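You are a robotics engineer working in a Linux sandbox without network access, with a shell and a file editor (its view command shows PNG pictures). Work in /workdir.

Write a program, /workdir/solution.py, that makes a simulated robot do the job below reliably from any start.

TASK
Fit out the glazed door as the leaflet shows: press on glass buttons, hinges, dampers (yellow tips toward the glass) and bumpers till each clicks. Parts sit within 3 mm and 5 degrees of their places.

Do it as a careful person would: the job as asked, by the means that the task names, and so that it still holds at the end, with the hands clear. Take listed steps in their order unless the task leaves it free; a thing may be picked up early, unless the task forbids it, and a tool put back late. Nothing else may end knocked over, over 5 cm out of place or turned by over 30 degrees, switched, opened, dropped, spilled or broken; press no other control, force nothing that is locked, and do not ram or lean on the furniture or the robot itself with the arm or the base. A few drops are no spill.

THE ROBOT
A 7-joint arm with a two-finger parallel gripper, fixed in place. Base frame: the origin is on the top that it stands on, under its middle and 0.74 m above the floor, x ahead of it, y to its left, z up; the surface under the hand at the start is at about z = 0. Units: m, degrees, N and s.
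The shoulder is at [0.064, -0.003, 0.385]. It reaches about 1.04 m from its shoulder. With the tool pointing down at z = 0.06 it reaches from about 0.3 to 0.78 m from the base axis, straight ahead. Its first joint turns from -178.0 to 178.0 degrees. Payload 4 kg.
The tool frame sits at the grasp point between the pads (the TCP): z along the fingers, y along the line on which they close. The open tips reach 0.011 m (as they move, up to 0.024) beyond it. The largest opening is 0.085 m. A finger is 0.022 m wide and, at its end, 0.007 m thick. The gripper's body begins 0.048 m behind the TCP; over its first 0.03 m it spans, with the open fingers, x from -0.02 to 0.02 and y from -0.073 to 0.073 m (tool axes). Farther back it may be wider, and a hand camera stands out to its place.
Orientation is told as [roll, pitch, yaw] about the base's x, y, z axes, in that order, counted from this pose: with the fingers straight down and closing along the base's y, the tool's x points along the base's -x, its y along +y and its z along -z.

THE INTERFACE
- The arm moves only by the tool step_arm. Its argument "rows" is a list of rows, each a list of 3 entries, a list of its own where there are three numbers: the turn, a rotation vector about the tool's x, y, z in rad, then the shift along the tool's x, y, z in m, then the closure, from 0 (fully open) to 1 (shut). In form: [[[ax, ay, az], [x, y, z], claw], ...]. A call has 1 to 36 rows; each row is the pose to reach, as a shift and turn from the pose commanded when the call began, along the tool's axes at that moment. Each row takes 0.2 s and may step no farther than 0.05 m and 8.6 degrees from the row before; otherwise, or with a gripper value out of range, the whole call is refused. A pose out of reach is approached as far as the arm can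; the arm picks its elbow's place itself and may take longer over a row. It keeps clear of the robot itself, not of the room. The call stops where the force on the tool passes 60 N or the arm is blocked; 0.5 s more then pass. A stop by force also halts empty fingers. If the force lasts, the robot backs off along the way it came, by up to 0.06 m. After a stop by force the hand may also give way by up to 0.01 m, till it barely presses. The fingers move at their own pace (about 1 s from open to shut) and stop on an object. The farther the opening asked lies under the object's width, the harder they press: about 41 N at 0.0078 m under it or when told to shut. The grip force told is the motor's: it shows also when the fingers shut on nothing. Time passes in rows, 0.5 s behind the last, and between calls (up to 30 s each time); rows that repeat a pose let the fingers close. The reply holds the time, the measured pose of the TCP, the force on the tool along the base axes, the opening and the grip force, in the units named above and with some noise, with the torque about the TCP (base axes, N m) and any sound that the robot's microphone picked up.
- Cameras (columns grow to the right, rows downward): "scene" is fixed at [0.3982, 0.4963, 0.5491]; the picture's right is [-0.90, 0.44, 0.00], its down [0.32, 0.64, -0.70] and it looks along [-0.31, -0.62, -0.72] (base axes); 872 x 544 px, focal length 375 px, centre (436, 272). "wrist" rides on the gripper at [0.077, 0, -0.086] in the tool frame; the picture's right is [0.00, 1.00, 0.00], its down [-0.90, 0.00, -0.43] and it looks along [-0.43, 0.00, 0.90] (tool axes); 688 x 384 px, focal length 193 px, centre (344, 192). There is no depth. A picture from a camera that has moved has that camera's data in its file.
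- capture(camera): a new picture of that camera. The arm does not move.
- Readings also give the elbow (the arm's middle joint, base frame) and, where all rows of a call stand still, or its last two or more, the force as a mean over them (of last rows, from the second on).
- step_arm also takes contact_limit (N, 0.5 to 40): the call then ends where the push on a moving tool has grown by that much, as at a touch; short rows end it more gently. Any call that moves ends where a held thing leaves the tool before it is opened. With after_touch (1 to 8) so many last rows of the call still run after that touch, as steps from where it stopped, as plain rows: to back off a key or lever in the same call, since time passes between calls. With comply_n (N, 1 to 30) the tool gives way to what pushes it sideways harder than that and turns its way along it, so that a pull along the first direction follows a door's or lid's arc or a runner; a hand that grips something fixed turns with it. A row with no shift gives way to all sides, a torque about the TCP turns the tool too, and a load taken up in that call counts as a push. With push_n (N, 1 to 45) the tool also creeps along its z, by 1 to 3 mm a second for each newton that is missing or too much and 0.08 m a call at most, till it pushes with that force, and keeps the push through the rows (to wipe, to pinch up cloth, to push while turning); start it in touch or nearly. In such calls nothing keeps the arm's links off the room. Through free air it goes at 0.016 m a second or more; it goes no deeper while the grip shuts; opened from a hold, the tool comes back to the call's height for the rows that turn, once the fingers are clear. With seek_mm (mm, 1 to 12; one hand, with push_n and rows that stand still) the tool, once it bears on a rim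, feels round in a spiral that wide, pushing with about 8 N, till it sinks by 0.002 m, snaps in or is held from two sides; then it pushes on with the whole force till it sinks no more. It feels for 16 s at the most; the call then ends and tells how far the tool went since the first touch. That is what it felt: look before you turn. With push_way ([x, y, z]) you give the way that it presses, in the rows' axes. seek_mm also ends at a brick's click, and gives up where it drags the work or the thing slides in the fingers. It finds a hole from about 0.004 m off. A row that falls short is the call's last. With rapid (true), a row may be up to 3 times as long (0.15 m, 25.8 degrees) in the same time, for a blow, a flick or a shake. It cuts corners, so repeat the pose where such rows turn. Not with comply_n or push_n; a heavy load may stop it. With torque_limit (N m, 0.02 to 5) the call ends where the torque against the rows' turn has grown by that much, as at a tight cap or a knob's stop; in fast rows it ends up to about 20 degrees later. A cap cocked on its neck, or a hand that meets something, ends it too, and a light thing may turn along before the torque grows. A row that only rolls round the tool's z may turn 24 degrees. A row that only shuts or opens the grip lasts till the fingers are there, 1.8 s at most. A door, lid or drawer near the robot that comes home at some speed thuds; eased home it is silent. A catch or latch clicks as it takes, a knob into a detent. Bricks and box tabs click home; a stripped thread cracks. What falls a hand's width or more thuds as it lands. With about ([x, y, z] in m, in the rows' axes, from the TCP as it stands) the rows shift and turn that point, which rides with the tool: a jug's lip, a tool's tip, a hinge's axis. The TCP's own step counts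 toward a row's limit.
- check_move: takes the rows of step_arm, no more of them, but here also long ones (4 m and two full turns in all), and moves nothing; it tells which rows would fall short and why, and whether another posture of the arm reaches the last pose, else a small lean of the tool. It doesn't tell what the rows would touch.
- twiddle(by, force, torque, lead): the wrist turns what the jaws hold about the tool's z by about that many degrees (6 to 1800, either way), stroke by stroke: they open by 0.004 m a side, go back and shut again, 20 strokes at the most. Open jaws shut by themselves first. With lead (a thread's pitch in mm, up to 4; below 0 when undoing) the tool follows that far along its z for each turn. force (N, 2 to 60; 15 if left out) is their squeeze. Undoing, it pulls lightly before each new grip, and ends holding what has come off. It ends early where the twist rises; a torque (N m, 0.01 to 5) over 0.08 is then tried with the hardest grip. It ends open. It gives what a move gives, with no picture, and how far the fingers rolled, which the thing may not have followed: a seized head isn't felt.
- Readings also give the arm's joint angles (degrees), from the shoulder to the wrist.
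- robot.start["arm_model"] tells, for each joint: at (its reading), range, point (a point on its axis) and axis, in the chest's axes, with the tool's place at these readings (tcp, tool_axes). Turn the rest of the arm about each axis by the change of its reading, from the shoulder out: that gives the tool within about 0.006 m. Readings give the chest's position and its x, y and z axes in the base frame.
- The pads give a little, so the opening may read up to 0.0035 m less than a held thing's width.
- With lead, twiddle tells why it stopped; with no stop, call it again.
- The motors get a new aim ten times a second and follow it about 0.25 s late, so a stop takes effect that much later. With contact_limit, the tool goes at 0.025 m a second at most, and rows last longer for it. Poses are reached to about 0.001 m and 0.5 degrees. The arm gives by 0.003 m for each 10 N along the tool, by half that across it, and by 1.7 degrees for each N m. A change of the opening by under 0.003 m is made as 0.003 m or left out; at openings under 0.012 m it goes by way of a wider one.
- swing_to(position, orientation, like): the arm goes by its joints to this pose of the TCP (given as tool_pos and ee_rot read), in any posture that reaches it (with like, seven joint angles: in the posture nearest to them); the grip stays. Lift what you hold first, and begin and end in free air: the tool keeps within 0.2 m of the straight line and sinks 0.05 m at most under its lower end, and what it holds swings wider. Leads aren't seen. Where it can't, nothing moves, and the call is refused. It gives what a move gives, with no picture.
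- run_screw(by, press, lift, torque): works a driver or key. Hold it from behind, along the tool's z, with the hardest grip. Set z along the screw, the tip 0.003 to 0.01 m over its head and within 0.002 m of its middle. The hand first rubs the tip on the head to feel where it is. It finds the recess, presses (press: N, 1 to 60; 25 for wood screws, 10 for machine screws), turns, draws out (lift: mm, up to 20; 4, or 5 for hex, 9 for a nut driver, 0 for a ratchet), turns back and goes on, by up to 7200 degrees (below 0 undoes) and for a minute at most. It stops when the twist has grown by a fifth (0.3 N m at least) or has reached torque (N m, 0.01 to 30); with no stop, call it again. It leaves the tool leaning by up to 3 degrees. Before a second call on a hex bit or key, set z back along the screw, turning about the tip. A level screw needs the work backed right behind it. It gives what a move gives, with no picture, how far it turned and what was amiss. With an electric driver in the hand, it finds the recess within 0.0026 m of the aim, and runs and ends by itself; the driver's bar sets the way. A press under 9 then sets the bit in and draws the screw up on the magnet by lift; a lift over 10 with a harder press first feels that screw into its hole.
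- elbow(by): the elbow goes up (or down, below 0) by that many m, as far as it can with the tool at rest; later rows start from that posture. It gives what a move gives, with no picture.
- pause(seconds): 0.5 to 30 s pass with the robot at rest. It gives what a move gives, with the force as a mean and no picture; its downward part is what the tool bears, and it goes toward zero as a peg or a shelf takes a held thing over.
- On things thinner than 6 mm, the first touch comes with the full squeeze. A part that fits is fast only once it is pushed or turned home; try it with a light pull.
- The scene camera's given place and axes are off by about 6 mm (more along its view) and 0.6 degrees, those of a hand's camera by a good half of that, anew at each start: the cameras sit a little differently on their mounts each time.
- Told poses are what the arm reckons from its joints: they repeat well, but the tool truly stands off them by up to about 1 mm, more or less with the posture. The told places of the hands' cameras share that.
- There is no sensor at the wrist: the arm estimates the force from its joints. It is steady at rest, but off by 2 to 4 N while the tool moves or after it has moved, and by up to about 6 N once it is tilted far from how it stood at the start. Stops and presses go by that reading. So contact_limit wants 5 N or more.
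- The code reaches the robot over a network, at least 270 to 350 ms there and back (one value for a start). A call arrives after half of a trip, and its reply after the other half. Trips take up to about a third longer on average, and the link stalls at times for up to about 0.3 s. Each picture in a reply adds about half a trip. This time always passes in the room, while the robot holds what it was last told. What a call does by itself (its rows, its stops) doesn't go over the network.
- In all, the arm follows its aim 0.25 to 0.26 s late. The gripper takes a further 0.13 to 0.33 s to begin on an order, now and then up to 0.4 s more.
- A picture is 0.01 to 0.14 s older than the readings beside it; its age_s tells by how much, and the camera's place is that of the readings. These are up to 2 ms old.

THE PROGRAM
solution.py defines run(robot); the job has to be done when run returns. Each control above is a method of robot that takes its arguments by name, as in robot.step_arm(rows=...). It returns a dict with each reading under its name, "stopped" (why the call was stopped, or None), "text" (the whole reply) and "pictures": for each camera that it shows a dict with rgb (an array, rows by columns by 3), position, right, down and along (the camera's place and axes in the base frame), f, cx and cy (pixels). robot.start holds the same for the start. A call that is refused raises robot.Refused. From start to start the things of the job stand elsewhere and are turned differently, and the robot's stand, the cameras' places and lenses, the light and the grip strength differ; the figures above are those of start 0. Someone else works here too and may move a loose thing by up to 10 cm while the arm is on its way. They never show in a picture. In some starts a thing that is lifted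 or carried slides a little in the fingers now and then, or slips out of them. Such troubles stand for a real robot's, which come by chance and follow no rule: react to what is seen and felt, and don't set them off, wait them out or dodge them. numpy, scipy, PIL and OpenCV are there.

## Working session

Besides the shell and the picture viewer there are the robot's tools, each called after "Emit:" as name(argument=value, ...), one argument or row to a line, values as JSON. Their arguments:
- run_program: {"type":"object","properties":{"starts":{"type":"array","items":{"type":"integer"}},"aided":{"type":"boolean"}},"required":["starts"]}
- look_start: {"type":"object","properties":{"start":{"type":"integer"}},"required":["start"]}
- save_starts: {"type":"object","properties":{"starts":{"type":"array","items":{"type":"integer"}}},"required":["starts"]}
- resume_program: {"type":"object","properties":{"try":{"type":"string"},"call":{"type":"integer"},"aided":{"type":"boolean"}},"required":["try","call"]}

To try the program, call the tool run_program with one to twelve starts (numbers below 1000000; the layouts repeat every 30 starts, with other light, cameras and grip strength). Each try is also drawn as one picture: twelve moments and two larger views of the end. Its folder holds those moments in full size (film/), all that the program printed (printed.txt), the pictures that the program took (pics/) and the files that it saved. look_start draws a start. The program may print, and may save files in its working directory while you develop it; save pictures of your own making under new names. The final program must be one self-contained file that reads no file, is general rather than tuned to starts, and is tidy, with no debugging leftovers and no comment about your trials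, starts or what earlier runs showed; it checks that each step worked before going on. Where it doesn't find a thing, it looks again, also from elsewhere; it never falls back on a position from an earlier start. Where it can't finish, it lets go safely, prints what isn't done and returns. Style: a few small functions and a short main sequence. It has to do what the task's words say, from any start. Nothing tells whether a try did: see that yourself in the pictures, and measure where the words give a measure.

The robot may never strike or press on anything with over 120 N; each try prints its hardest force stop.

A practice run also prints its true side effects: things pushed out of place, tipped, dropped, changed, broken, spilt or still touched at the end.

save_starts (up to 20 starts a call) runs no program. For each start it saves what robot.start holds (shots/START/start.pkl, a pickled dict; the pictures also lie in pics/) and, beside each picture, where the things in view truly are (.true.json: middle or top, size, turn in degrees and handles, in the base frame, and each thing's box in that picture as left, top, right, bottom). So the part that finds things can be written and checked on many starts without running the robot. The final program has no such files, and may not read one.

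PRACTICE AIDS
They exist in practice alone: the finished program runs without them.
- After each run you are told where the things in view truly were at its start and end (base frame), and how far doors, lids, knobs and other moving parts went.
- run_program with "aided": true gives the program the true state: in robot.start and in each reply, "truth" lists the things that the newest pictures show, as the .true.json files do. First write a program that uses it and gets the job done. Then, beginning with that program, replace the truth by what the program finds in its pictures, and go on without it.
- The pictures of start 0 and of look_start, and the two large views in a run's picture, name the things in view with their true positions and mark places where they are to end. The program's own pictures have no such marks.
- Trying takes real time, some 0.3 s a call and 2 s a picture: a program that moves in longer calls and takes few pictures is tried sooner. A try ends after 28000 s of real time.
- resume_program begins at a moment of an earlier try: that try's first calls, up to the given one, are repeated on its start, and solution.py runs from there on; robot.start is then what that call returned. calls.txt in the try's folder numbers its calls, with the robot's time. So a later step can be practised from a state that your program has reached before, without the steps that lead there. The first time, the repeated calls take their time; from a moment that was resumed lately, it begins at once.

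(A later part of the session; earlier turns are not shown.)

```bash
cd /workdir && cat src/e_look.py src/f_job.py
```

```text
# ---------------------------------------------------------------- looking

CLOSE_SPOTS = [(0.06, 0.06, 0.055), (0.06, -0.06, 0.055), (-0.015, 0, 0.055)]
DOOR_LOOKS = [((0.13, -0.08, 0), (0, -1), 0), ((0.15, 0.07, 0), (1, 0), 0), ((0, 0.04, 0.08), (0, 1), 0),
              ((-0.15, 0.07, 0), (-1, 1), 15), ((-0.13, -0.08, 0), (0, 1), 30)]


def attitudes(leans, yaw_step):
    """Hand orientations that lean by the given angles in all directions, and each one's lean."""
    lean, toward, yaw = grid(leans, np.arange(0, 360, 45), np.arange(0, 360, yaw_step))
    keep = (lean > 0) | (toward == 0)
    lean, toward, yaw = lean[keep], toward[keep], yaw[keep]
    return turn("z", toward) @ turn("y", lean) @ turn("z", yaw - toward) @ DOWN, lean


class Bench:
    """What is known of the door and the things around it, and the ways to look at them."""

    def __init__(self, arm):
        self.arm, self.mount, self.door = arm, np.zeros(6), None
        self.boards, self.loose, self.fitted = [], [], []

    def on_table(self, x, y):
        """The pose on the table at these door coordinates."""
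        return self.door @ shift(x, y, -DOOR_TOP)

    def floors(self):
        return door_boxes(self.door) + self.boards

    def known(self):
        return [part for part in self.loose if sure(part)] + self.fitted

    def boxes(self):
        return self.floors() + [each for part in self.known() for each in grown(part.kind.shape.boxes(part.pose), 0.001)]

    def picture(self):
        picture = self.arm.robot.capture(camera="wrist")["pictures"]["wrist"]
        return View(picture, self.mount, self.arm.pose, self.arm.width)

    def look(self, target, spots, heading=None, leans=(0, 15, 30, 45)):
        """Pictures from a hand that has the target at each of the spots of its own frame in turn."""
        turned, lean = attitudes(leans, 20)
        back = np.array([0, 0.025, 0.05])
        paths = shift(target) @ turned[:, None, None] @ shift(0, 0, -back)[:, None] @ shift(-np.array(spots))
        cost = lean[:, None] / 20 + back * 40
        if heading is not None:
            cost = cost + angle(turned[:, :3, 0], heading)[:, None] / 20
        boxes = self.boxes()
        way = self.arm.choose(paths.reshape(-1, len(spots), 4, 4), cost.ravel(), OPEN, grown(boxes + STAND, 0.015))
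        self.arm.travel(way, boxes)
        if self.arm.closure:
            self.arm.grip(OPEN)
        views = []
        for pose in way.poses:
            self.arm.move(pose, rest=2)
            views.append(self.picture())
        return views

    def find_door(self):
        """Finds the door from above, then gauges it and the hand's camera by the door's small holes."""
        start = self.arm.robot.start["pictures"]
        far, near = [View(start["scene"]), View(start["wrist"], hand=self.arm.pose)], []
        for height in (0.15, 0.24, 0.2):
            try:
                self.door = spot_door(far + near)
                near += self.look(origin(self.door), [(0.02, 0, height)], -self.door[:3, 1])
                self.door = spot_door(near)
                for place, heading, lean in DOOR_LOOKS:
                    near += self.look(origin(self.door @ shift(*place)), [(0.05, 0, height - 0.1)],
                                      self.door[:3, :2] @ heading, range(lean, 50, 15))
                door, mount = gauge_door(near, self.door, 0.014)
                for view in near:
                    view.pose = view.told @ nudge(mount)
                self.door, self.mount = gauge_door(near, door, 0.003)
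                return
            except Trouble as trouble:
                print(f"Looking again: {trouble}.")
        raise Trouble("the door was not found")

    def within(self, points, everywhere):
        """Which points are on the open bench: beside the jig, or anywhere that a part may fall."""
        x, y, _ = np.moveaxis(carry(inverse(self.door), points.reshape(-1, 3)), -1, 0)
        inside = (np.abs(x) < 0.68 + 0.06 * everywhere) & (y > -0.38 - 0.1 * everywhere) & (y < 0.26 + 0.04 * everywhere)
        return inside & ((np.abs(x) > 0.212) | (y < -0.212) | everywhere) & (distance(points[..., :2], (0.06, 0)) > 0.09)

    def scan(self, wanted, reach):
        """Pictures that between them show all of the bench that is wanted, from no farther than the reach."""
        cells, views = origin(self.on_table(*grid(np.arange(-0.72, 0.73, 0.04), np.arange(-0.46, 0.3, 0.04)))), []
        cells = cells[wanted(cells) & (distance(cells, 0) < 0.86) & (clearance(cells[:, None] + 0.08 * UP, 0, STAND) > 0)]
        while len(cells):
            crowd = (distance(cells[:, None], cells) < 0.13).sum(1)
            target = cells[np.argmax(crowd - 25 * distance(cells[:, :2], self.arm.pose[:2, 3]))]
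            left = distance(cells, target) > 0.06
            try:
                views += self.look(target, [(0.08, 0, reach - 0.19)])
                clear = cv2.erode(views[-1].free, np.ones((31, 31)), borderValue=0)
                left &= (sample(clear, views[-1].project(cells)) < 1) | (distance(cells, origin(views[-1].pose)) > reach)
            except Trouble:
                pass
            cells = cells[left]
        return views

    def survey(self, everywhere):
        """Finds the boards and the loose parts."""
        allowed = partial(self.within, everywhere=everywhere)
        views = self.scan(allowed, 0.35)
        self.boards, self.loose = [], []
        for shape, x in ((PEG_BLOCK, 0.325), (HINGE_BOARD, -0.335)):
            self.boards += grown(shape.boxes(find_board(views, shape, self.on_table(x, -0.075))), np.array([0.001, 0.001, 0]))
        for kind in (BUTTON, DAMPER, HINGE, BUMPER):
            wanted = sum(each is kind for each, _ in SEATS) - sum(part.kind is kind for part in self.fitted)
            self.loose += find_parts(views, kind, wanted, self.floors(), self.known(), allowed) if wanted else []

    def search(self, kind, centre, radii):
        """Likely parts of that kind in ever wider rings round the centre."""
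        def ring(points, inner, outer):
            span = distance(points[..., :2], centre[:2])
            return self.within(points, True) & (span >= inner) & (span < outer)

        views = []
        for inner, outer in zip((0, *radii), radii):
            views += self.scan(partial(ring, inner=inner, outer=outer), 0.32)
            yield from find_parts(views, kind, 2, self.floors(), self.known(), partial(ring, inner=0, outer=outer + 0.04))[:3]

    def guesses(self, kind):
        """Where to look for a part: where one was last seen, round about there, and at last anywhere."""
        for part in [part for part in self.loose if part.kind is kind][:4]:
            if sure(part) or not overlaps(part, self.known()):
                yield part
            if sure(part):
                yield from self.search(kind, middle(part), (0.12, 0.24))
        yield None
        self.survey(True)
        yield from [part for part in self.loose if part.kind is kind and (sure(part) or not overlaps(part, self.known()))][:4]
        yield None

    def examine(self, guess):
        """The part as seen from close by; the guess leaves the list of loose parts."""
        try:
            views = self.look(middle(guess), CLOSE_SPOTS)
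        except Trouble:
            return guess._replace(score=0)
        self.loose = [part for part in self.loose if part is not guess]
        return fit_part(views, guess.kind, mark(guess), self.floors(), guess.pose)

    def locate(self, kind):
        """A loose part of that kind: the first that is plainly one, else the likeliest."""
        seen = []
        for guess in self.guesses(kind):
            if guess is not None and not overlaps(guess, seen):
                seen.append(self.examine(guess))
            best = max((part for part in seen if not overlaps(part, self.fitted)), key=lambda part: part.score, default=None)
            if best is not None and best.score > kind.trust * (0.72 if guess is None else 1):
                self.loose = [part for part in self.loose if not overlaps(part, [best])]
                return settled(best)
        raise Trouble(f"no {kind.name} was found")

    def remember(self, part):
        self.loose.insert(0, part._replace(score=1))


# ---------------------------------------------------------------- planning a move

Target = namedtuple("Target", "goals floor depth slack")
Plan = namedtuple("Plan", "cost pinch grip pick target")
NO_PLAN = Plan(np.inf, None, None, None, None)
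PLAY = 0.012


def lean_of(hands):
    return angle(hands[..., :3, 2], -UP)


def lean_costs(hands):
    return np.where(lean_of(hands) < 78, (lean_of(hands) / 45) ** 2, np.inf)


def raised(poses, height):
    return shift(0, 0, height) @ poses


def backed(poses, length=0.045):
    return poses @ shift(0, 0, -length)


def twins(kind, pose):
    """The poses in which the part looks the same as in this one."""
    if not kind.round:
        return pose[None]
    level = np.degrees(np.arctan2(-pose[2, 0], pose[2, 1])) if abs(pose[2, 2]) < 0.999 else 0
    return pose @ turn("z", level + np.arange(0, 360, 15))


def slants(part, pinch):
    """Poses from which closing fingers bring the part into line, and what each costs."""
    if part.kind.round:
        return twins(part.kind, part.pose), 0
    roll, pivot = np.array([0, -10, 10, -20, 20]), shift(pinch.patch.mean(0) - origin(pinch.axes)) @ pinch.axes
    return part.pose @ pivot @ turn("y", roll) @ inverse(pivot), (roll / 12) ** 2


def hand_turns(kind, pinch):
    """The hand's orientations in a part's frame that close across the pinch."""
    lean, flip = grid(np.arange(-180, 180, 5), [90] if kind.round else [90, 270])
    return shift(-origin(pinch.axes)) @ pinch.axes @ turn("x", lean) @ turn("z", flip) @ DOWN


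def fingertips(pinch):
    """The corners of the fingertips, from shut on the pinch to slightly open."""
    return np.stack(grid((-0.011, 0.011), np.outer((-1, 1), pinch.width / 2 + np.array([0, PLAY / 2 + 0.0075])), 0), -1)


def lifts(pinch, grips, target):
    """How high above each goal the part is when the fingers of each grip meet the floor."""
    lowest = (carry(grips, fingertips(pinch)) @ target.goals[:, 2, :3].T).min(-2) + target.goals[:, 2, 3]
    return np.maximum(target.floor + MM - lowest, 0)


def place_pads(pinch, turned, starts, target, boxes):
    """For a hand so turned in the part's frame: the best grip, its cost, and which of the starts it suits."""
    across, deep = grid(np.arange(-10.5, 11, 0.75) * MM, np.arange(-1, 13, 0.5) * MM)
    grips = shift(pinch.patch.mean(0)) @ turned @ shift(across, 0, deep)
    x, _, z = np.moveaxis(carry(inverse(grips), pinch.patch), -1, 0) / MM
    cover, lift = (ramp(np.abs(x), 11.5, 9) * ramp(z, 0.5, -1.5)).mean(1), lifts(pinch, grips, target).min(1)
    free = clearance(carry(starts, carry(grips, fingertips(pinch))[:, None]), 0.0011, boxes) > 0
    costs = 5 * (1 - cover) ** 2 + 20 * np.abs(across) + 15 * np.abs(deep - 0.006) + 4e4 * lift ** 2
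    costs[(cover < 0.3) | (lift > target.slack) | ~free.any(1)] = np.inf
    k = np.argmin(costs - 0.3 * free.mean(1))
    return grips[k], costs[k], free[k]


def way_down(bench, pinch, grip, target):
    """The best way to lower a part so gripped to one of the goals: from afar, just above, down, and away again.
    Where the fingers would meet the floor first, the part may be let go higher by up to the slack."""
    hands, lift = target.goals @ grip, lifts(pinch, grip, target)
    low, high = raised(hands, lift), raised(hands, np.maximum(target.depth, lift) + 0.003)
    return bench.arm.choose(np.stack([backed(high), high, low, backed(low)], 1),
                            np.where(lift <= target.slack, lean_costs(hands), np.inf), pinch.width + PLAY, bench.boxes())


def way_up(bench, pinch, grasps, costs):
    """The best way to one of the grasps: from afar, down, lifted, and away again."""
    lifted = raised(grasps, 0.014)
    return bench.arm.choose(np.stack([backed(grasps), grasps, lifted, backed(lifted)], 1), costs, pinch.width + PLAY, bench.boxes())


def plan_move(bench, part, pinch, target):
    """The best grip for taking the part to the target, with the way to pick it."""
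    turned, (starts, extra) = hand_turns(part.kind, pinch), slants(part, pinch)
    pick_costs, place_costs = lean_costs(starts @ turned[:, None]) + extra, lean_costs(target.goals @ turned[:, None])
    bounds, best = pick_costs.min(1) + place_costs.min(1), NO_PLAN
    near = [each for each in bench.boxes() if clearance(middle(part)[None], 0.06, [each]) < 0]
    for k in np.argsort(bounds):
        if bounds[k] + 1 >= best.cost:
            break
        upright = np.isfinite(pick_costs[k])
        grip, cost, free = place_pads(pinch, turned[k], starts[upright], target, near)
        if cost + bounds[k] + 0.5 < best.cost:
            cost += way_down(bench, pinch, grip, target).cost
            if cost + pick_costs[k].min() < best.cost:
                way = way_up(bench, pinch, starts[upright][free] @ grip, pick_costs[k][upright][free])
                best = min(best, Plan(cost + way.cost, pinch, grip, way, target), key=lambda plan: plan.cost)
    return best


def table_targets(bench, part, pinch, tilts):
    """Targets on open spots of the table, with the part tilted about the pinch by each of the angles."""
    shape, spots = part.kind.shape, origin(bench.on_table(*grid(np.arange(-0.56, 0.57, 0.04), np.arange(-0.3, 0.1, 0.04))))
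    room = clearance(spots[:, None] + 0.01 * UP, 0, bench.boxes()[1:] + STAND)
    merit = np.minimum(room, 0.11) - 0.3 * np.abs(distance(spots, 0) - 0.53) - 0.05 * distance(spots, middle(part))
    spots = spots[np.argsort(-merit)[[0, 3, 8]]]
    places = (shift(spots)[:, None] @ turn("z", bearing(spots)[:, None] + np.arange(0, 360, 30))).reshape(-1, 4, 4)
    for tilt in tilts:
        goals = places @ pinch.axes @ turn("x", tilt) @ inverse(pinch.axes) @ shift(-shape.middle)
        goals[:, 2, 3] += spots[0, 2] - carry(goals, shape.corners)[..., 2].min(1)
        yield Target(goals, spots[0, 2], 0.012, 0.004)


def plan_set_down(bench, part):
    """A plan for laying the part on the open table, so near to upright that it can be taken anew."""
    for tilts, pinch in product(((0, 20, -20), (40, -40, -60, 60, -75, 90)), part.kind.pinches):
        for target in table_targets(bench, part, pinch, tilts):
            plan = plan_move(bench, part, pinch, target)
            if plan is not NO_PLAN:
                return plan
    raise Trouble(f"the {part.kind.name} cannot be gripped where it lies")


# ---------------------------------------------------------------- handling

def still_there(view, part):
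    offsets = np.stack(grid(*[np.arange(-2, 3) * MM] * 2, [0]), -1)
    return evidence([view], part.kind.shape, part.pose, offsets, 1.2).max() > 0.55 * part.score


def pick(bench, part, plan):
    """Takes the part, if it is still there, and lifts it."""
    arm, kind, width, (near, grasp, lifted, away) = bench.arm, part.kind, plan.pinch.width, plan.pick.poses
    arm.grip(width + PLAY)
    arm.travel(plan.pick, bench.boxes() + kind.shape.boxes(part.pose))
    arm.move(near, rest=2)
    if not still_there(bench.picture(), part):
        raise Trouble(f"the {kind.name} is no longer where it was")
    if not arm.move(grasp, contact_limit=9):
        arm.move(near)
        raise Trouble(f"the fingers met something beside the {kind.name}")
    arm.settle(grasp)
    arm.grip(0)
    if abs(arm.width - width) > 0.004:
        let_go(arm, near, max(width, arm.width))
        raise Trouble(f"the fingers missed the {kind.name}")
    arm.load = carry(inverse(plan.grip), kind.shape.corners[::3])
    arm.move(lifted, pace=0.007)
    arm.move(away, pace=0.015)


def true_grip(bench, kind, grip):
    """The grip as the camera shows it, where the part has plainly slid or turned in the fingers."""
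    bench.arm.stay(2)
    views, hand, shape = [bench.picture()], bench.arm.pose, kind.shape
    return grip


def bring(bench, kind, plan):
    """Carries the held part to its target; returns the way down and the grip."""
    way = way_down(bench, plan.pinch, plan.grip, plan.target)
    bench.arm.travel(way, bench.boxes())
    grip = true_grip(bench, kind, plan.grip)
    if grip is not plan.grip:
        way = way_down(bench, plan.pinch, grip, plan.target._replace(slack=kind.depth - 0.003))
        bench.arm.travel(way, bench.boxes())
    return way, grip


def let_go(arm, away, width):
    """Opens the fingers a little and draws the hand back."""
    arm.load = NOTHING
    arm.grip(width + PLAY)
    arm.move(away, pace=0.015)


def lower(arm, high, low):
    """Goes to the high pose, then gently down to the low one or till something is touched."""
    arm.move(high)
    arm.settle(high)
    arm.move(low, pace=0.002, contact_limit=6)


def push_down(arm, force, **options):
    arm.stay(5, push_n=force, push_way=(-arm.pose[2, :3]).tolist(), **options)


def push_home(arm):
    """Pushes down ever harder; tells whether it clicked."""
    clicks = arm.clicks
    for force in (22, 32, 42):
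        if arm.clicks == clicks:
            push_down(arm, force)
    return arm.clicks > clicks


def insert(arm, kind, seat, way, grip):
    """Lowers the held part into its seat, feeling for it where it bears on the rim, pushes it and lets it go.
    Tells whether it clicked."""
    def on_rim():
        return (arm.pose @ inverse(grip))[2, 3] - seat[2, 3] > kind.depth - 0.0025 and arm.clicks == clicks

    clicks, (far, high, low, _) = arm.clicks, way.poses
    for glide in kind.glides:
        lower(arm, *shift(seat[:3, 1] * glide) @ np.array([high, low]))
        if on_rim():
            push_down(arm, 14, seek_mm=5)
        if arm.clicks > clicks or not on_rim() and (push_home(arm) or len(kind.glides) == 1):
            let_go(arm, raised(backed(arm.pose), 0.003), arm.width)
            return arm.clicks > clicks
        arm.move(raised(arm.pose, kind.depth + 0.003))
    arm.move(far)
    raise Trouble(f"the {kind.name} did not go in")


def inspect(bench, kind, seat):
    """The part that is at or near the seat."""
    views, shape = bench.look(origin(seat @ shift(kind.shape.middle)), CLOSE_SPOTS), kind.shape.seated()
    offsets = np.stack(grid(*[np.arange(-4, 5) * 2 * MM] * 2, np.arange(0, 5) * 2 * MM), -1)
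    pose = refine(views, shape, starting_poses(views, shape, [seat], offsets, 2, 1)[0], (0.01, 0.01, 0.01, 0.1, 0.1, 0.1))
    return Part(kind, pose, match(views, shape, pose))


def press(bench, kind, seat):
    """Presses a part that sits loose in its seat with the fingertips; tells whether it clicked."""
    arm, part, (opening, point) = bench.arm, inspect(bench, kind, seat), kind.press
    if part.score < 0.6 * kind.trust or distance(origin(part.pose)[:2], origin(seat)[:2]) > 0.0035:
        return False
    hands = combine(twins(kind, part.pose) @ shift(np.array(point) * MM), hand_turns(kind, kind.pinches[0]))
    hands = hands[lean_of(hands) < 65]
    above = raised(hands @ shift(0.011 * np.clip(hands[:, 2, 0] / 0.15, -1, 1), 0, 0), 0.005)
    way = arm.choose(np.stack([backed(above), above], 1), 2 * lean_costs(hands), opening, bench.boxes())
    arm.travel(way, bench.boxes() + kind.shape.boxes(part.pose))
    arm.grip(opening)
    clicks = arm.clicks
    lower(arm, way.poses[1], raised(way.poses[1], -0.005))
    clicked = arm.clicks > clicks or push_home(arm)
    arm.move(way.poses[1])
    arm.move(way.poses[0])
    return clicked


def put_back(bench, plan):
    """Lays the held part back where it was taken from."""
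    near, grasp, lifted, _ = plan.pick.poses
    bench.arm.travel(plan.pick._replace(poses=plan.pick.poses[::-1]), bench.boxes())
    lower(bench.arm, lifted, grasp)
    let_go(bench.arm, near, bench.arm.width)


# ---------------------------------------------------------------- the job

def attempt(bench, part, seat):
    """Takes the part to its seat, or to a better place for that. Returns None when it has clicked, else its new pose."""
    arm, kind = bench.arm, part.kind
    target = Target(twins(kind, seat), bench.door[2, 3], kind.depth, kind.slack)
    plan = plan_move(bench, part, kind.pinches[0], target)
    plan = plan_set_down(bench, part) if plan is NO_PLAN else plan
    pick(bench, part, plan)
    try:
        way, grip = bring(bench, kind, plan)
        if plan.target is target:
            return None if insert(arm, kind, seat, way, grip) or press(bench, kind, seat) else seat
        lower(arm, *way.poses[1:3])
        let_go(arm, way.poses[3], arm.width)
        return way.poses[2] @ inverse(grip)
    except Trouble:
        if len(arm.load):
            put_back(bench, plan)
        raise


def install(bench, kind, seat):
    """Fits one part of that kind at the seat, starting over after each mishap."""
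    for _ in range(10):
        part = bench.locate(kind)
        try:
            pose = attempt(bench, part, seat)
        except Dropped:
            print(f"The {kind.name} has left the fingers; looking for it.")
            pose = shift(*bench.arm.pose[:2, 3], floor_height(origin(bench.arm.pose), bench.floors()) + kind.depth)
        except Trouble as trouble:
            print(f"Trying again: {trouble}.")
            pose = part.pose
        if pose is None:
            bench.fitted.append(Part(kind, seat, 1))
            return
        bench.remember(part._replace(pose=pose))
    raise Trouble(f"a {kind.name} could not be fitted")


def run(robot):
    bench = Bench(Arm(robot))
    try:
        bench.find_door()
        bench.survey(False)
        for kind, seat in SEATS:
            install(bench, kind, bench.door @ seat)
    except Trouble as trouble:
        print(f"Stopped: {trouble}. Not fitted: {', '.join(kind.name for kind, _ in SEATS[len(bench.fitted):])}.")
```

```bash
cd /workdir && cat debug.py dev.py show.py evalfit.py b.sh build.sh; ls runs | tail -50
```

```text
# ================================================================ practice only
import pickle,time
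np.set_printoptions(precision=3,suppress=True,linewidth=220)
_T0=time.time(); _S={'pics':[],'ev':[],'truth':{},'tag':''}
_N={'glass button':'glass button','bumper':'door bumper','hinge':'cup hinge','damper':'clip-on damper'}
_log=open('log.txt','w')
def _say(*a):
    print(f"[{_S['arm'].reply['time_s']:.0f} c{_S['calls']} r{time.time()-_T0:.0f}]",*a,file=_log,flush=True)
def _rel(a,b):
    d=inverse(a)@b; return np.r_[origin(d)*1e3,np.degrees(Rotation.from_matrix(d[:3,:3]).as_rotvec())].round(1)
def _true(kind,c):
    T=[t for t in _S.get('last',[]) if t['name']==_N[kind.name]]
    if not T: return ''
    t=min(T,key=lambda t:distance(t['centre'],c)); return f"err {((c-t['centre'])*1e3).round(1)} true tilt {t.get('tilt')} yaw {t['yaw']}"
def _wrap(owner,name,after=None,before=None):
    f=getattr(owner,name) if owner else globals()[name]
    def g(*a,**k):
        old=_S['tag']; _S['tag']=name; n=len(_S['pics'])
        if before: before(*a,**k)
        try: r=f(*a,**k)
        except Trouble as e:
            if not hasattr(e,'said'): e.said=1; _say('  !',name,e)
            raise
        finally: _S['tag']=old
        if after: after(r,*a,**k)
        return r
    setattr(owner,name,g) if owner else globals().__setitem__(name,g)
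def _ev(what,kind,pose,n,**k): _S['ev'].append(dict(what=what,kind=kind.name,pose=pose,pics=list(range(len(_S['pics'])-n,len(_S['pics']))),t=_S['arm'].reply['time_s'],**k))
class _Spy:
    def __init__(s,r): s.r=r; s.start=r.start; s.Refused=r.Refused
    def __getattr__(s,n):
        def f(**k):
            try: r=getattr(s.r,n)(**k)
            except s.r.Refused as e:
                _S['calls']+=1; _say('  refused',n,str(e)[:40],_S['arm'].joints.round(),np.round(k.get('like',0))); raise
            _S['calls']+=1
            if n=='capture':
                p=dict(r['pictures'][k['camera']]); p['rgb']=cv2.imencode('.jpg',p['rgb'],[cv2.IMWRITE_JPEG_QUALITY,97,cv2.IMWRITE_JPEG_SAMPLING_FACTOR,cv2.IMWRITE_JPEG_SAMPLING_FACTOR_444])[1]
                _S['pics'].append(dict(tag=_S['tag'],pic=p,hand=_S['arm'].pose,width=_S['arm'].width,truth=r.get('truth'),t=_S['arm'].reply['time_s'])); _S['last']=r.get('truth') or []
            if (r.get('heard') or r.get('stopped') and _S['tag']!='lower') and 'push_n' not in k: _say('   ',n,'heard',r.get('heard'),'stopped',str(r.get('stopped'))[:90],'w',r.get('grip_width'))
            return r
        return f
_tilt=lambda P:round(float(angle(P[:3,2],UP)))
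_wrap(Bench,'find_door',lambda r,b:_say('door',origin(b.door),round(bearing(b.door[:3,0]),2),b.mount))
_brief=lambda L:[(p.kind.name[-6:],*(middle(p)[:2]*1e3).round().astype(int).tolist(),round(float(p.score),2)) for p in L]
_wrap(Bench,'survey',lambda r,b,e:(_say('survey',_brief([p for p in b.loose if p.score>p.kind.trust*.9])),_S['ev'].append(dict(what='survey',boards=b.boards,loose=[(p.kind.name,p.pose,p.score) for p in b.loose],t=b.arm.reply['time_s']))))
_wrap(Bench,'scan',lambda r,b,w,reach:(_S['ev'].append(dict(what='scan',pics=list(range(len(_S['pics'])-len(r),len(_S['pics']))),t=b.arm.reply['time_s'],fitted=[(p.kind.name,p.pose) for p in b.fitted])),reach<.34 and _say('  scan',len(r))))
_wrap(Bench,'locate')
_fp=fit_part
def fit_part(views,kind,place,boxes,hint=None):
    p=_fp(views,kind,place,boxes,hint)
    if hint is not None: _say('seen',kind.name,middle(p),'tilt',_tilt(p.pose),'score',round(p.score,2),_true(kind,middle(p))); _ev('seen',kind,p.pose,len(views),place=place,hint=hint,boxes=boxes)
    return p
def _plan(r,b,part,pinch,target):
    _S['kind']=part.kind
    _S['ev'].append(dict(what='plan',kind=part.kind.name,pose=part.pose,target=tuple(target),boxes=b.boxes(),joints=b.arm.joints,ok=r.grip is not None))
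    if r.grip is not None or target.floor>.02: _say('  plan','seat' if target.floor>.02 else f'table tilt {_tilt(target.goals[0])} w {pinch.width}',round(r.cost,1),*(() if r.grip is None else ('leans',round(lean_of(r.pick.poses[1])),round(lean_of(target.goals[0]@r.grip)),'grip',(origin(r.grip)*1e3).round(1))))
_wrap(None,'plan_move',_plan)
def _near(r,v,p):
    _ev('near',p.kind,p.pose,1)
    if not r: _say('  near',r,evidence([v],p.kind.shape,p.pose,np.zeros((1,3)),1.2),_true(p.kind,middle(p)))
_wrap(None,'still_there',_near)
_wrap(None,'pick')
def _inh(r,b,kind,grip):
    _S['held']=inverse(r); _ev('held',kind,b.arm.pose@inverse(grip),1,new=b.arm.pose@inverse(r)); _say('  held w',b.arm.width,'top',round(_S['top'],3),'' if r is grip else _rel(inverse(grip),inverse(r)),_true(kind,carry(b.arm.pose@inverse(r),kind.shape.middle[None])[0]),'my tilt',_tilt(b.arm.pose@inverse(r)))
_wrap(None,'true_grip',_inh)
def _br(r,b,kind,plan): _S['goal']=r[0].poses[2]@_S['held']; _S['goal'][2,3]=plan.target.goals[0,2,3]
_wrap(None,'bring',_br,lambda *a:_S.update(top=0))
def _pd(r,arm,force,**k):
    q=arm.reply; _say('  push',force,k or '','F',q['force'][2],'w',q['grip_width'],str(q['stopped'])[17:45],q.get('heard') or '',_rel(_S['goal'],arm.pose@_S['held']) if len(arm.load) else arm.pose[2,3].round(4))
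_wrap(None,'push_down',_pd)
_wrap(None,'lower',lambda r,arm,h,l:_say('  lowered',_rel(_S['goal'],arm.pose@_S['held']) if len(arm.load) else '',str(arm.reply['stopped'])[:30]))
_wrap(None,'inspect',lambda r,b,kind,seat:(_ev('inspect',kind,r.pose,3,seat=seat),_say('  inspect',round(r.score,2),_rel(seat,r.pose),_true(kind,carry(seat,kind.shape.middle[None])[0]))))
for _n in('press','insert','put_back','attempt'): _wrap(None,_n)
_wrap(None,'install',lambda r,b,kind,seat:_say('DONE',kind.name))
_inst=install
def install(bench,kind,seat):
    if kind.name in _SKIP: return
    _S['drops']=_DROP.get(kind.name,0)
    try: _inst(bench,kind,seat)
    except Trouble as e:
        if not(_SKIP or _DROP): raise
        _say('GAVE UP',e)
_sv=Bench.survey
def _svy(b,e):
    _S['sv']=_S.get('sv',0)+1
    if _S['sv']>_MAXSV: raise Trouble('survey budget')
    _sv(b,e)
Bench.survey=_svy
_rng=np.random.default_rng(int(time.time()))
_route=Arm.route
def _rt(arm,goal,boxes):
    c=_route(arm,goal,boxes)
    if len(arm.load):
        P=np.vstack([arm.joints,c]); S=np.concatenate([np.linspace(a,b,9) for a,b in zip(P,P[1:])]); _S['top']=origin(arm.hands(S))[:,2].max()
        if _S.get('drops') and _S['tag']=='bring':
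            _S['drops']-=1; k=int(_rng.uniform(.15,.9)*len(S))
            for j in c[:k//9]: arm.swing(j)
            arm.swing(S[k]); arm.load=NOTHING; _say('  TEST DROP at',origin(arm.pose)); arm.grip(arm.width+.006); arm.stay(3); raise Dropped('test drop')
    return c
Arm.route=_rt
_init=Bench.__init__
def _binit(s,arm): _init(s,arm); _S['arm']=arm; _S['bench']=s
Bench.__init__=_binit
_run=run
def run(robot):
    _S['calls']=0
    try: _run(_Spy(robot))
    finally:
        b=_S['bench']; pickle.dump(dict(pics=_S['pics'],ev=_S['ev'],door=b.door,mount=b.mount),open('data.pkl','wb')); print('fitted',len(b.fitted),'clicks',b.arm.clicks,'real',round(time.time()-_T0))
import pickle,time,json,glob,sys,os
exec(''.join(open(f).read() for f in sorted(glob.glob('/workdir/src/[a-z]_*.py'))))
def truths(s):
    T={}
    for c in ('scene','wrist'):
        for t in json.load(open(f'shots/{s}/pics/000_{c}.true.json'))['things']: T[(t['name'],tuple(t['centre']))]=t
    return list(T.values())
def tip_of(r): return shift(r['tool_pos'])@spin(Rotation.from_euler('xyz',r['ee_rot'],degrees=True).as_rotvec())@DOWN@shift(0,0,TCP_TO_TIP)
def yaw_of(T): return np.degrees(np.arctan2(T[1,0],T[0,0]))
def tile(ims,cols):
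    ims=list(ims); h=max(i.shape[0] for i in ims); w=max(i.shape[1] for i in ims)
    ims=[np.pad(i,((0,h-i.shape[0]),(0,w-i.shape[1]),(0,0))) for i in ims]
    while len(ims)%cols: ims.append(ims[0]*0)
    return np.vstack([np.hstack(ims[i:i+cols]) for i in range(0,len(ims),cols)])
def save(n,im): cv2.imwrite(f'/workdir/v/{n}',np.ascontiguousarray(im[...,::-1]))
def load(d):
    D=pickle.load(open(d+'/data.pkl','rb'))
    for e in D['log']:
        p=dict(e['pic']); p['rgb']=cv2.imdecode(p['rgb'],1); e['view']=View(p,D['mount'],e['hand'],e['width'])
    G=[]
    for e in D['log']:
        if isinstance(e['tag'],dict):
            if G and G[-1][0] is e['tag']: G[-1][1].append(e['view'])
            else: G.append((e['tag'],[e['view']]))
    D['groups']=G; D['survey']=[e['view'] for e in D['log'] if e['tag']=='survey']; D['doorviews']=[e['view'] for e in D['log'] if e['tag']=='door']
    return D
def patch(v,P,r,sc):
    u,w=v.project(np.array(P)); M=np.array([[sc,0,(r-u)*sc],[0,sc,(r-w)*sc]]); return cv2.warpAffine(v.rgb,M,(int(2*r*sc),)*2,flags=cv2.INTER_CUBIC),M
KD={'glass button':BUTTON,'door bumper':BUMPER,'cup hinge':HINGE,'clip-on damper':DAMPER}
SH={k:v.shape for k,v in KD.items()}
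np.set_printoptions(precision=3,suppress=True,linewidth=200)
def draw(v,shape,pose,r,sc,extra=None):
    c=carry(pose,shape.middle[None])[0]; im,M=patch(v,c,r,sc); pts,out,w,pa=shape.outline(v,pose)
    for p,q in zip(v.project(pts)@M[:,:2].T+M[:,2],pa): cv2.circle(im,tuple(np.round(p*16).astype(int)),14,(0,255,0) if q.any() else (255,0,255),-1,cv2.LINE_AA,4)
    if extra: cv2.putText(im,extra,(3,14),0,.45,(255,255,0),1)
    return im
def tilt_of(P): return float(angle(P[:3,2],UP))
DS=sorted(glob.glob('/workdir/runs/01[01]_*'))

def alltruth(D):
    T={}
    for e in D['log']:
        for t in e['truth']: T[(t['name'],tuple(t['centre']))]=t
    return list(T.values())
def offline(s):
    """a Bench for layout s without a robot, with true things"""
    class R: pass
    r=R(); r.start=pickle.load(open(f'/workdir/shots/{s%30}/start.pkl','rb')); return Bench(Arm(r))
def seats_of(door):
    return {'glass button':[door@shift(x,y,0) for x,y in BUTTON_HOLES],'hinge':[door@shift(x,y,0) for x,y in CUP_HOLES],'damper':[door@shift(x,y-.0478,.018) for x,y in CUP_HOLES],'bumper':[door@shift(x,y,0) for x,y in BUMPER_HOLES]}
def run_data(d):
    D=pickle.load(open(f'/workdir/runs/{d}/data.pkl','rb'))
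    for e in D['pics']:
        p=dict(e['pic']); p['rgb']=cv2.imdecode(p['rgb'],1); e['p']=p
    D['view']=lambda k:View(D['pics'][k]['p'],D['mount'],D['pics'][k]['hand'],D['pics'][k]['width'])
    return D
KN={k.name:k for k in KD.values()}
from dev import *
# show.py run:t[,t..] ...   draws the events nearest to these times
ims=[]
for a in sys.argv[1:]:
    d,ts=a.split(':'); D=run_data(d)
    for T in map(float,ts.split(',')):
        e=min([e for e in D['ev'] if e['what'] in('seen','near','held','inspect')],key=lambda e:abs(e['t']-T)); k=KN[e['kind']]
        r={'hinge':100,'damper':52}.get(e['kind'],36)
        ims+=[draw(D['view'](n),k.shape,e.get('new',e['pose']),r,130/r,f"{d[-7:]} {e['what']} {e['t']:.0f}") for n in e['pics']]
save('a.png',tile(ims,6 if len(ims)>9 else 3))
from dev import *
# refits all close looks that have a true part near; prints the wrong ones
NM={'glass button':'glass button','bumper':'door bumper','hinge':'cup hinge','damper':'clip-on damper'}
def cases(runs,old=True):
    for d in (DS if old else []):
        D=load(d); T=alltruth(D); boxes=door_boxes(D['door'])
        for t in T:
            if t['name'] in('peg block','hinge board'): boxes+=(PEG_BLOCK if 'peg' in t['name'] else HINGE_BOARD).boxes(shift(*t['centre'][:2],D['door'][2,3]-DOOR_TOP)@turn('z',t['yaw']))
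        F={(dd,tuple(t['centre'])):p for dd,t,p,*_ in pickle.load(open('fits.pkl','rb'))}
        for t,views in D['groups']:
            if (d,tuple(t['centre'])) in F:
                k=KD[t['name']]; p=shift(.002,-.002,0)@F[d,tuple(t['centre'])]; yield d[-7:],0,k,views,mark(Part(k,p,1)),boxes,shift(mark(Part(k,p,1))),t
    for d in runs:
        D=run_data(d); sv=[e for e in D['ev'] if e['what']=='survey'][0]
        for e in D['ev']:
            if e['what']=='seen':
                k=KN[e['kind']]; T=[t for n in e['pics'] for t in D['pics'][n]['truth'] or [] if t['name']==NM[k.name] and distance(t['centre'][:2],e['place'][:2])<{'hinge':.07,'damper':.04}.get(k.name,.016)]
                yield d,e['t'],k,[D['view'](n) for n in e['pics']],e['place'],e.get('boxes') or door_boxes(D['door'])+sv['boards'],e.get('hint',e['pose']),min(T,key=lambda t:distance(t['centre'],e['place'])) if T else None
if __name__=='__main__':
    R={}; E={}; ims=[]
    for d,T,k,views,place,boxes,hint,t in cases(sys.argv[2:],sys.argv[1]=='1'):
        if k.name[-3:] not in os.environ.get('K',k.name): continue
        p=fit_part(views,k,place,boxes,hint)
        if t is None: R.setdefault((k.name,'false'),[]).append(p.score); continue
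        err=(middle(p)-t['centre'])*1e3; dt=tilt_of(p.pose)-t['tilt']; bad=np.linalg.norm(err[:2])>2.5 or abs(err[2]+1)>2.5 or abs(dt)>8
        if not bad: E.setdefault(k.name,[]).append([*err,dt])
        R.setdefault((k.name,'bad' if bad else 'good'),[]).append(p.score)
        if bad or p.score<k.trust:
            print(d,T,k.name,'err',err.round(1),'tilt',round(tilt_of(p.pose)),t['tilt'],'score',round(p.score,2),'BAD'*int(bad)); r={'hinge':100,'damper':52}.get(k.name,36)
            if bad: ims+=[draw(v,k.shape,p.pose,r,130/r,f"{d[-7:]} {T:.0f}") for v in views[:3]]
    for key in sorted(R): v=np.sort(R[key]); print(key,len(v),v[:6].round(2),np.median(v).round(2),v[-4:].round(2))
    for k in E: print(k,'mean',np.mean(E[k],0).round(1),'sd',np.std(E[k],0).round(1))
    if ims: save(os.environ.get('O','a.png'),tile(ims[:24],6))
# usage: sh b.sh "<skip list>" maxsurveys "<drop dict>"
printf '\n_SKIP=%s\n_MAXSV=%s\n_DROP=%s\n' "${1:-[]}" "${2:-4}" "${3:-dict()}" | cat debug.py - > /tmp/dbg.py; sh build.sh /tmp/dbg.py; python -m py_compile solution.py
cd /workdir; cat src/*.py $1 > solution.py; python -m pyflakes solution.py 2>/dev/null | head; python -c "import ast;ast.parse(open('/workdir/solution.py').read())"
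002_start1
004_start1
005_start1
006_start1
007_start1
008_start1
009_start17
010_start35
010_start47
011_start30
011_start32
011_start34
011_start36
011_start39
011_start43
011_start45
011_start49
011_start53
011_start54
011_start56
011_start58
012_start1
013_start9
014_start0
014_start9
015_start0
016_start0
017_start0
018_start1
018_start4
019_start1
019_start4
020_start4
021_start4
022_start1
023_start1
024_start4
024_start9
025_start1
025_start9
```

View /workdir/start0/pics/000_scene.png

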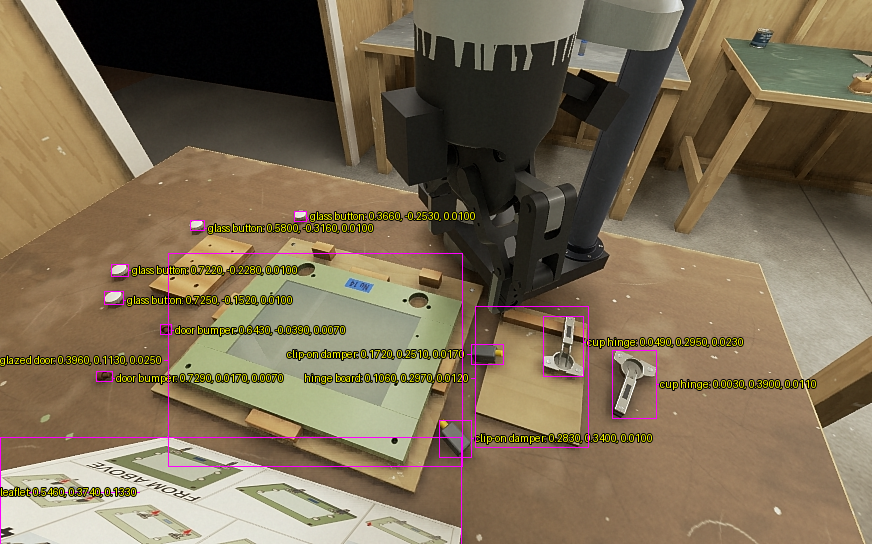

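```bash
cd /workdir && cut -c1-200 runs/025_start1/log.txt | head -150
```

```text
[39 c19 r21] door [ 0.36  -0.099  0.033] -90.05 [ 0.003  0.002 -0.006 -0.007 -0.005  0.002]
[149 c85 r73] survey [('button', 455, -346, 0.9), ('button', 532, -393, 0.88), ('button', 330, -542, 0.87), ('button', 199, -479, 0.85), ('damper', 387, 283, 0.6), ('damper', 352, 138, 0.55), ('hinge'
[184 c98 r85] seen hinge [0.146 0.382 0.01 ] tilt 13 score 0.55 err [ 1.3 -0.5 -0.5] true tilt 13 yaw -90.0
[184 c98 r86]   plan seat 2.0 leans 7 20 grip [  0.  -38.2   4.9]
[208 c111 r96]     swing_to heard None stopped the held thing left the tool; the commanded pose is now the measured one w 0.0
[210 c111 r96]   ! bring the part has left the fingers
[222 c119 r103] seen hinge [0.317 0.229 0.018] tilt 13 score 0.27 err [  2.4 -10.5  -0.7] true tilt 13 yaw -90.0
[232 c125 r108]   scan 2
[277 c149 r130]   scan 7
[288 c156 r137] seen hinge [0.48  0.255 0.01 ] tilt 13 score 0.55 err [ 0.3  0.5 -0.8] true tilt 13 yaw -66.0
[288 c156 r137]   plan seat 1.4 leans 7 20 grip [  0.  -38.2   4.9]
[310 c168 r145]     step_arm heard None stopped stopped in row 5: the held thing left the tool; the commanded pose is now the measured one w 0.0
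[312 c168 r145]   ! pick the part has left the fingers
[323 c176 r151] seen hinge [0.426 0.253 0.014] tilt 0 score 0.21 err [-59.1   2.5   2.9] true tilt 13 yaw -71.0
[331 c182 r155]   scan 2
[341 c189 r161] seen hinge [0.486 0.25  0.01 ] tilt 13 score 0.54 err [ 0.6  0.1 -0.7] true tilt 13 yaw -71.0
[341 c189 r161]   plan seat 1.0 leans 2 15 grip [  0.  -37.8   4.2]
[362 c201 r172]   held w 0.016 top 0.095  err [ 0.4 -0.3  0. ] true tilt 0 yaw -90.0 my tilt 0
[369 c206 r176]   lowered [ 0.2  0.2 11.5 -0.1 -0.1 -0. ] stopped in row 4: the force on
[387 c207 r191]   push 14 {'seek_mm': 5} F 11.4 w 0.016   [3.1 1.4 2.7 1.3 1.  1.3]
[388 c208 r193]   push 22  F 23.3 w 0.016   [3.  1.4 2.6 1.4 0.9 1.2]
[390 c209 r194]   push 32  F 29.0 w 0.016   [3.  1.5 2.4 1.3 0.9 1.2]
[392 c210 r196]   push 42  F 39.3 w 0.016   [3.3 0.9 0.1 1.2 0.7 1.3]
[408 c220 r204]   inspect 0.52 [ 2.9  1.4  2.8  1.8 -0.8  1.4] err [-1.   3.8 -2.3] true tilt 1 yaw -89.0
[419 c227 r207]   lowered  None
[421 c228 r209]   push 22  F 17.1 w 0.0368  snap 0.036
[421 c229 r209]     step_arm heard None stopped stopped in row 2: the held thing left the tool; the commanded pose is now the measured one w 0.0352
[424 c230 r210] DONE hinge
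[590 c325 r290] survey [('button', 532, -392, 0.89), ('button', 455, -346, 0.88), ('button', 330, -542, 0.86), ('button', 200, -478, 0.81), ('damper', 354, 141, 0.63), ('damper', 387, 283, 0.62), ('hi
[623 c336 r303] seen hinge [0.315 0.239 0.018] tilt 13 score 0.56 err [ 0.4  0.1 -0.9] true tilt 13 yaw -90.0
[623 c336 r304]   plan seat 2.4 leans 17 30 grip [ -0.  -39.4   6.6]
[652 c350 r314]   TEST DROP at [0.293 0.109 0.079]
[656 c352 r316]   ! bring test drop
[666 c360 r321] seen hinge [0.343 0.116 0.029] tilt 0 score 0.21 err [ 63.8 -32.9  14.2] true tilt 180 yaw 101.0
[680 c367 r326]   scan 2
[694 c374 r337] seen hinge [0.28  0.148 0.01 ] tilt 13 score 0.31 err [ 1.3 -0.6 -5. ] true tilt 180 yaw 101.0
[722 c392 r347]   scan 6
[722 c392 r359]   plan seat 2.5 leans 17 30 grip [ -0.  -39.4   6.6]
[762 c407 r372]   held w 0.016 top 0.093  err [ 0.7 -0.  -5. ] true tilt 167 yaw 90.0 my tilt 0
[770 c412 r375]   lowered [-0.4  0.3  7.4  0.3 -0.  -0.1] stopped in row 6: the force on
[772 c413 r377]   push 22  F 22.4 w 0.016   [-0.3  0.4  6.   0.1 -0.  -0.1]
[773 c414 r378]   push 32  F 29.6 w 0.016   [-0.1  0.   4.2 -0.2  0.  -0.2]
[775 c415 r379]   push 42  F 39.7 w 0.016   [-0.4 -0.2  0.6 -0.6  0.  -0.1]
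[790 c425 r386]   inspect 0.34 [-0.  -0.5  2.4 -2.9  0.  -0.3] err [  0.2  -0.2 -11.3] true tilt 165 yaw 90.0
[796 c429 r388]   lowered  stopped in row 4: the force on
[799 c430 r389]   push 22  F 17.1 w 0.0476   0.0396
[801 c431 r390]   push 32  F 30.7 w 0.036   0.0418
[802 c432 r391]   push 42  F 41.7 w 0.0368   0.0416
[804 c434 r392]     step_arm heard None stopped stopped in row 3: the held thing left the tool; the commanded pose is now the measured one w 0.0364
[815 c442 r398] seen hinge [0.223 0.016 0.048] tilt 1 score 0.29 err [ 1.2 -0.3 -1.5] true tilt 174 yaw 89.0
[834 c452 r404]   scan 3
[848 c459 r414] seen hinge [0.222 0.016 0.045] tilt 13 score 0.27 err [ 0.   0.1 -4.5] true tilt 174 yaw 89.0
[884 c477 r425]   scan 5
[884 c477 r436]   ! locate survey budget
[884 c477 r436] GAVE UP survey budget
[908 c485 r444] seen damper [0.367 0.135 0.012] tilt 19 score 0.53 err [-0.7 -0.3 -0.9] true tilt 21 yaw 130.0
[908 c485 r446]   plan seat 4.4 leans 19 0 grip [-0.  -2.3 -1.5]
[920 c490 r449]     step_arm heard None stopped stopped in row 2: the force on the tool changed by as much as was asked; the commanded pos w 0.0345
[924 c491 r450]   ! pick the fingers met something beside the damper
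[940 c502 r457] seen damper [0.367 0.135 0.012] tilt 19 score 0.55 err [-0.5 -0.  -0.9] true tilt 21 yaw 130.0
[940 c502 r459]   plan seat 4.1 leans 14 10 grip [-0.  -2.5  0.4]
[956 c510 r464]     step_arm heard None stopped stopped in row 2: the force on the tool changed by as much as was asked; the commanded pos w 0.0335
[960 c511 r464]   ! pick the fingers met something beside the damper
[977 c522 r472] seen damper [0.367 0.135 0.012] tilt 20 score 0.53 err [-0.5 -0.2 -1. ] true tilt 21 yaw 130.0
[977 c522 r474]   plan seat 4.2 leans 15 10 grip [-0.  -3.1 -3.1]
[993 c530 r478]     step_arm heard None stopped stopped in row 2: the force on the tool changed by as much as was asked; the commanded pos w 0.0345
[996 c531 r479]   ! pick the fingers met something beside the damper
[1014 c542 r486] seen damper [0.367 0.135 0.012] tilt 20 score 0.53 err [-0.6 -0.2 -0.9] true tilt 21 yaw 130.0
[1014 c542 r488]   plan seat 4.1 leans 15 10 grip [-0.  -3.  -2.6]
[1030 c550 r492]     step_arm heard None stopped stopped in row 2: the force on the tool changed by as much as was asked; the commanded pos w 0.0345
[1033 c551 r492]   ! pick the fingers met something beside the damper
[1051 c562 r500] seen damper [0.367 0.135 0.012] tilt 20 score 0.53 err [-0.6 -0.1 -1.2] true tilt 21 yaw 130.0
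[1051 c562 r502]   plan seat 4.2 leans 15 10 grip [-0.  -3.  -2.6]
[1067 c570 r506]     step_arm heard None stopped stopped in row 2: the force on the tool changed by as much as was asked; the commanded pos w 0.0335
[1070 c571 r507]   ! pick the fingers met something beside the damper
[1088 c582 r515] seen damper [0.367 0.135 0.012] tilt 19 score 0.53 err [-0.8 -0.2 -1. ] true tilt 21 yaw 130.0
[1088 c582 r516]   plan seat 5.2 leans 11 5 grip [-0.  -2.1 -0.3]
[1098 c587 r520]     step_arm heard None stopped stopped in row 2: the force on the tool changed by as much as was asked; the commanded pos w 0.0345
[1102 c588 r520]   ! pick the fingers met something beside the damper
[1118 c599 r527] seen damper [0.367 0.135 0.012] tilt 20 score 0.54 err [-0.7 -0.2 -0.8] true tilt 21 yaw 130.0
[1118 c599 r529]   plan seat 4.1 leans 14 10 grip [-0.  -2.5  0.4]
[1134 c607 r533]     step_arm heard None stopped stopped in row 2: the force on the tool changed by as much as was asked; the commanded pos w 0.0341
[1138 c608 r534]   ! pick the fingers met something beside the damper
[1155 c619 r541] seen damper [0.367 0.135 0.013] tilt 20 score 0.52 err [-0.9 -0.1 -0.5] true tilt 21 yaw 130.0
[1164 c625 r544]   scan 2
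[1193 c643 r557]   scan 6
[1204 c650 r565] seen damper [0.387 0.283 0.017] tilt 0 score 0.6 err [-0.5  0.  -1.4] true tilt 0 yaw 165.0
[1204 c650 r566]   plan seat 3.0 leans 20 20 grip [ 0.  -2.2 -0.1]
[1233 c665 r574]   TEST DROP at [0.487 0.    0.069]
[1236 c667 r575]   ! bring test drop
[1248 c675 r581] seen damper [0.493 0.001 0.043] tilt 0 score 0.14 err [14.3 -5.  -1.2] true tilt 0 yaw 80.0
[1257 c681 r584]   scan 2
[1272 c688 r597] seen damper [0.479 0.007 0.043] tilt 0 score 0.51 err [-0.1  0.8 -1.2] true tilt 0 yaw 80.0
[1316 c715 r612]   scan 6
[1326 c722 r619] seen damper [0.367 0.135 0.012] tilt 20 score 0.52 err [-0.6 -0.2 -1.1] true tilt 21 yaw 130.0
[1326 c722 r620]   plan seat 5.2 leans 12 5 grip [-0.  -2.   0.2]
[1336 c727 r624]     step_arm heard None stopped stopped in row 2: the force on the tool changed by as much as was asked; the commanded pos w 0.0348
[1340 c728 r624]   ! pick the fingers met something beside the damper
[1356 c739 r631] seen damper [0.367 0.135 0.012] tilt 19 score 0.55 err [-0.5 -0.1 -1. ] true tilt 21 yaw 130.0
[1356 c739 r632]   plan seat 4.1 leans 14 10 grip [-0.  -2.5  0.4]
[1371 c747 r637]     step_arm heard None stopped stopped in row 2: the force on the tool changed by as much as was asked; the commanded pos w 0.0341
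[1375 c748 r637]   ! pick the fingers met something beside the damper
[1375 c748 r637]   ! install a damper could not be fitted
[1375 c748 r637] GAVE UP a damper could not be fitted
[1392 c759 r645] seen damper [0.367 0.135 0.012] tilt 20 score 0.52 err [-0.6 -0.3 -1.1] true tilt 21 yaw 130.0
[1392 c759 r647]   plan seat inf
[1392 c759 r650]   plan table tilt 0 w 0.022 1.5 leans 22 10 grip [-0.  -0.5  0.3]
[1411 c767 r656]     step_arm heard None stopped stopped in row 3: the force on the tool changed by as much as was asked; the commanded pos w 0.0345
[1416 c768 r656]   ! pick the fingers met something beside the damper
[1433 c779 r664] seen damper [0.367 0.135 0.012] tilt 19 score 0.55 err [-0.5 -0.2 -1. ] true tilt 21 yaw 130.0
[1433 c779 r665]   plan seat inf
[1433 c779 r665]   plan table tilt 0 w 0.022 1.1 leans 19 0 grip [-0.  -2.3 -1.5]
[1444 c784 r669]     step_arm heard None stopped stopped in row 2: the force on the tool changed by as much as was asked; the commanded pos w 0.0341
[1447 c785 r670]   ! pick the fingers met something beside the damper
[1464 c796 r678] seen damper [0.367 0.135 0.012] tilt 19 score 0.55 err [-0.6 -0.2 -1.3] true tilt 21 yaw 130.0
[1464 c796 r679]   plan seat inf
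[1464 c796 r680]   plan table tilt 0 w 0.022 1.1 leans 19 0 grip [-0.  -2.3 -1. ]
[1475 c801 r684]     step_arm heard None stopped stopped in row 2: the force on the tool changed by as much as was asked; the commanded pos w 0.0335
[1478 c802 r684]   ! pick the fingers met something beside the damper
[1495 c813 r692] seen damper [0.367 0.135 0.012] tilt 19 score 0.55 err [-0.6 -0.2 -1.1] true tilt 21 yaw 130.0
[1495 c813 r694]   plan seat inf
[1495 c813 r694]   plan table tilt 0 w 0.022 1.1 leans 19 0 grip [-0.  -2.3 -1. ]
[1506 c818 r697]     step_arm heard None stopped stopped in row 2: the force on the tool changed by as much as was asked; the commanded pos w 0.0335
[1510 c819 r698]   ! pick the fingers met something beside the damper
[1526 c830 r704] seen damper [0.367 0.135 0.012] tilt 19 score 0.55 err [-0.5 -0.2 -1.1] true tilt 21 yaw 130.0
[1526 c830 r706]   plan seat inf
[1526 c830 r706]   plan table tilt 0 w 0.022 1.1 leans 19 0 grip [-0.  -2.3 -1. ]
[1537 c835 r709]     step_arm heard None stopped stopped in row 2: the force on the tool changed by as much as was asked; the commanded pos w 0.0341
[1540 c836 r710]   ! pick the fingers met something beside the damper
[1557 c847 r718] seen damper [0.367 0.135 0.012] tilt 19 score 0.55 err [-0.7 -0.  -0.5] true tilt 21 yaw 130.0
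[1557 c847 r720]   plan seat inf
[1557 c847 r720]   plan table tilt 0 w 0.022 1.0 leans 19 0 grip [-0.  -1.5 -1. ]
[1568 c852 r724]     step_arm heard None stopped stopped in row 2: the force on the tool changed by as much as was asked; the commanded pos w 0.0335
[1572 c853 r724]   ! pick the fingers met something beside the damper
[1589 c864 r732] seen damper [0.367 0.135 0.012] tilt 19 score 0.55 err [-0.6 -0.2 -1.2] true tilt 21 yaw 130.0
[1589 c864 r733]   plan seat inf
[1589 c864 r733]   plan table tilt 0 w 0.022 1.1 leans 19 0 grip [-0.  -2.3 -1. ]
[1600 c869 r737]     step_arm heard None stopped stopped in row 2: the force on the tool changed by as much as was asked; the commanded pos w 0.0341
[1603 c870 r737]   ! pick the fingers met something beside the damper
[1620 c881 r745] seen damper [0.367 0.135 0.012] tilt 19 score 0.55 err [-0.5 -0.  -1.2] true tilt 21 yaw 130.0
[1620 c881 r746]   plan seat inf
[1620 c881 r748]   plan table tilt 0 w 0.022 1.3 leans 21 10 grip [-0.   0.2  0.5]
[1633 c886 r752]     step_arm heard None stopped stopped in row 3: the force on the tool changed by as much as was asked; the commanded pos w 0.0335
[1638 c887 r753]   ! pick the fingers met something beside the damper
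[1656 c898 r760] seen damper [0.367 0.135 0.012] tilt 19 score 0.55 err [-0.6 -0.2 -1.1] true tilt 21 yaw 130.0
[1656 c898 r762]   plan seat inf
[1656 c898 r762]   plan table tilt 0 w 0.022 1.1 leans 19 0 grip [-0.  -2.3 -1.5]
[1666 c903 r765]     step_arm heard None stopped stopped in row 2: the force on the tool changed by as much as was asked; the commanded pos w 0.0335
[1670 c904 r765]   ! pick the fingers met something beside the damper
[1686 c915 r772] seen damper [0.367 0.135 0.012] tilt 19 score 0.54 err [-0.7 -0.2 -1.1] true tilt 21 yaw 130.0
```

```bash
cd /workdir && ls runs/025_start1; cut -c1-330 runs/025_start1/calls.txt | sed -n 1,3p; grep -n -i "contact_limit" runs/025_start1/calls.txt | cut -c1-260 | head -30
```

```text
calls.txt
data.pkl
film
film.png
log.txt
pics
printed.txt
solution.py
1 5.8 s swing_to
2 7.2 s step_arm
3 7.6 s capture
```

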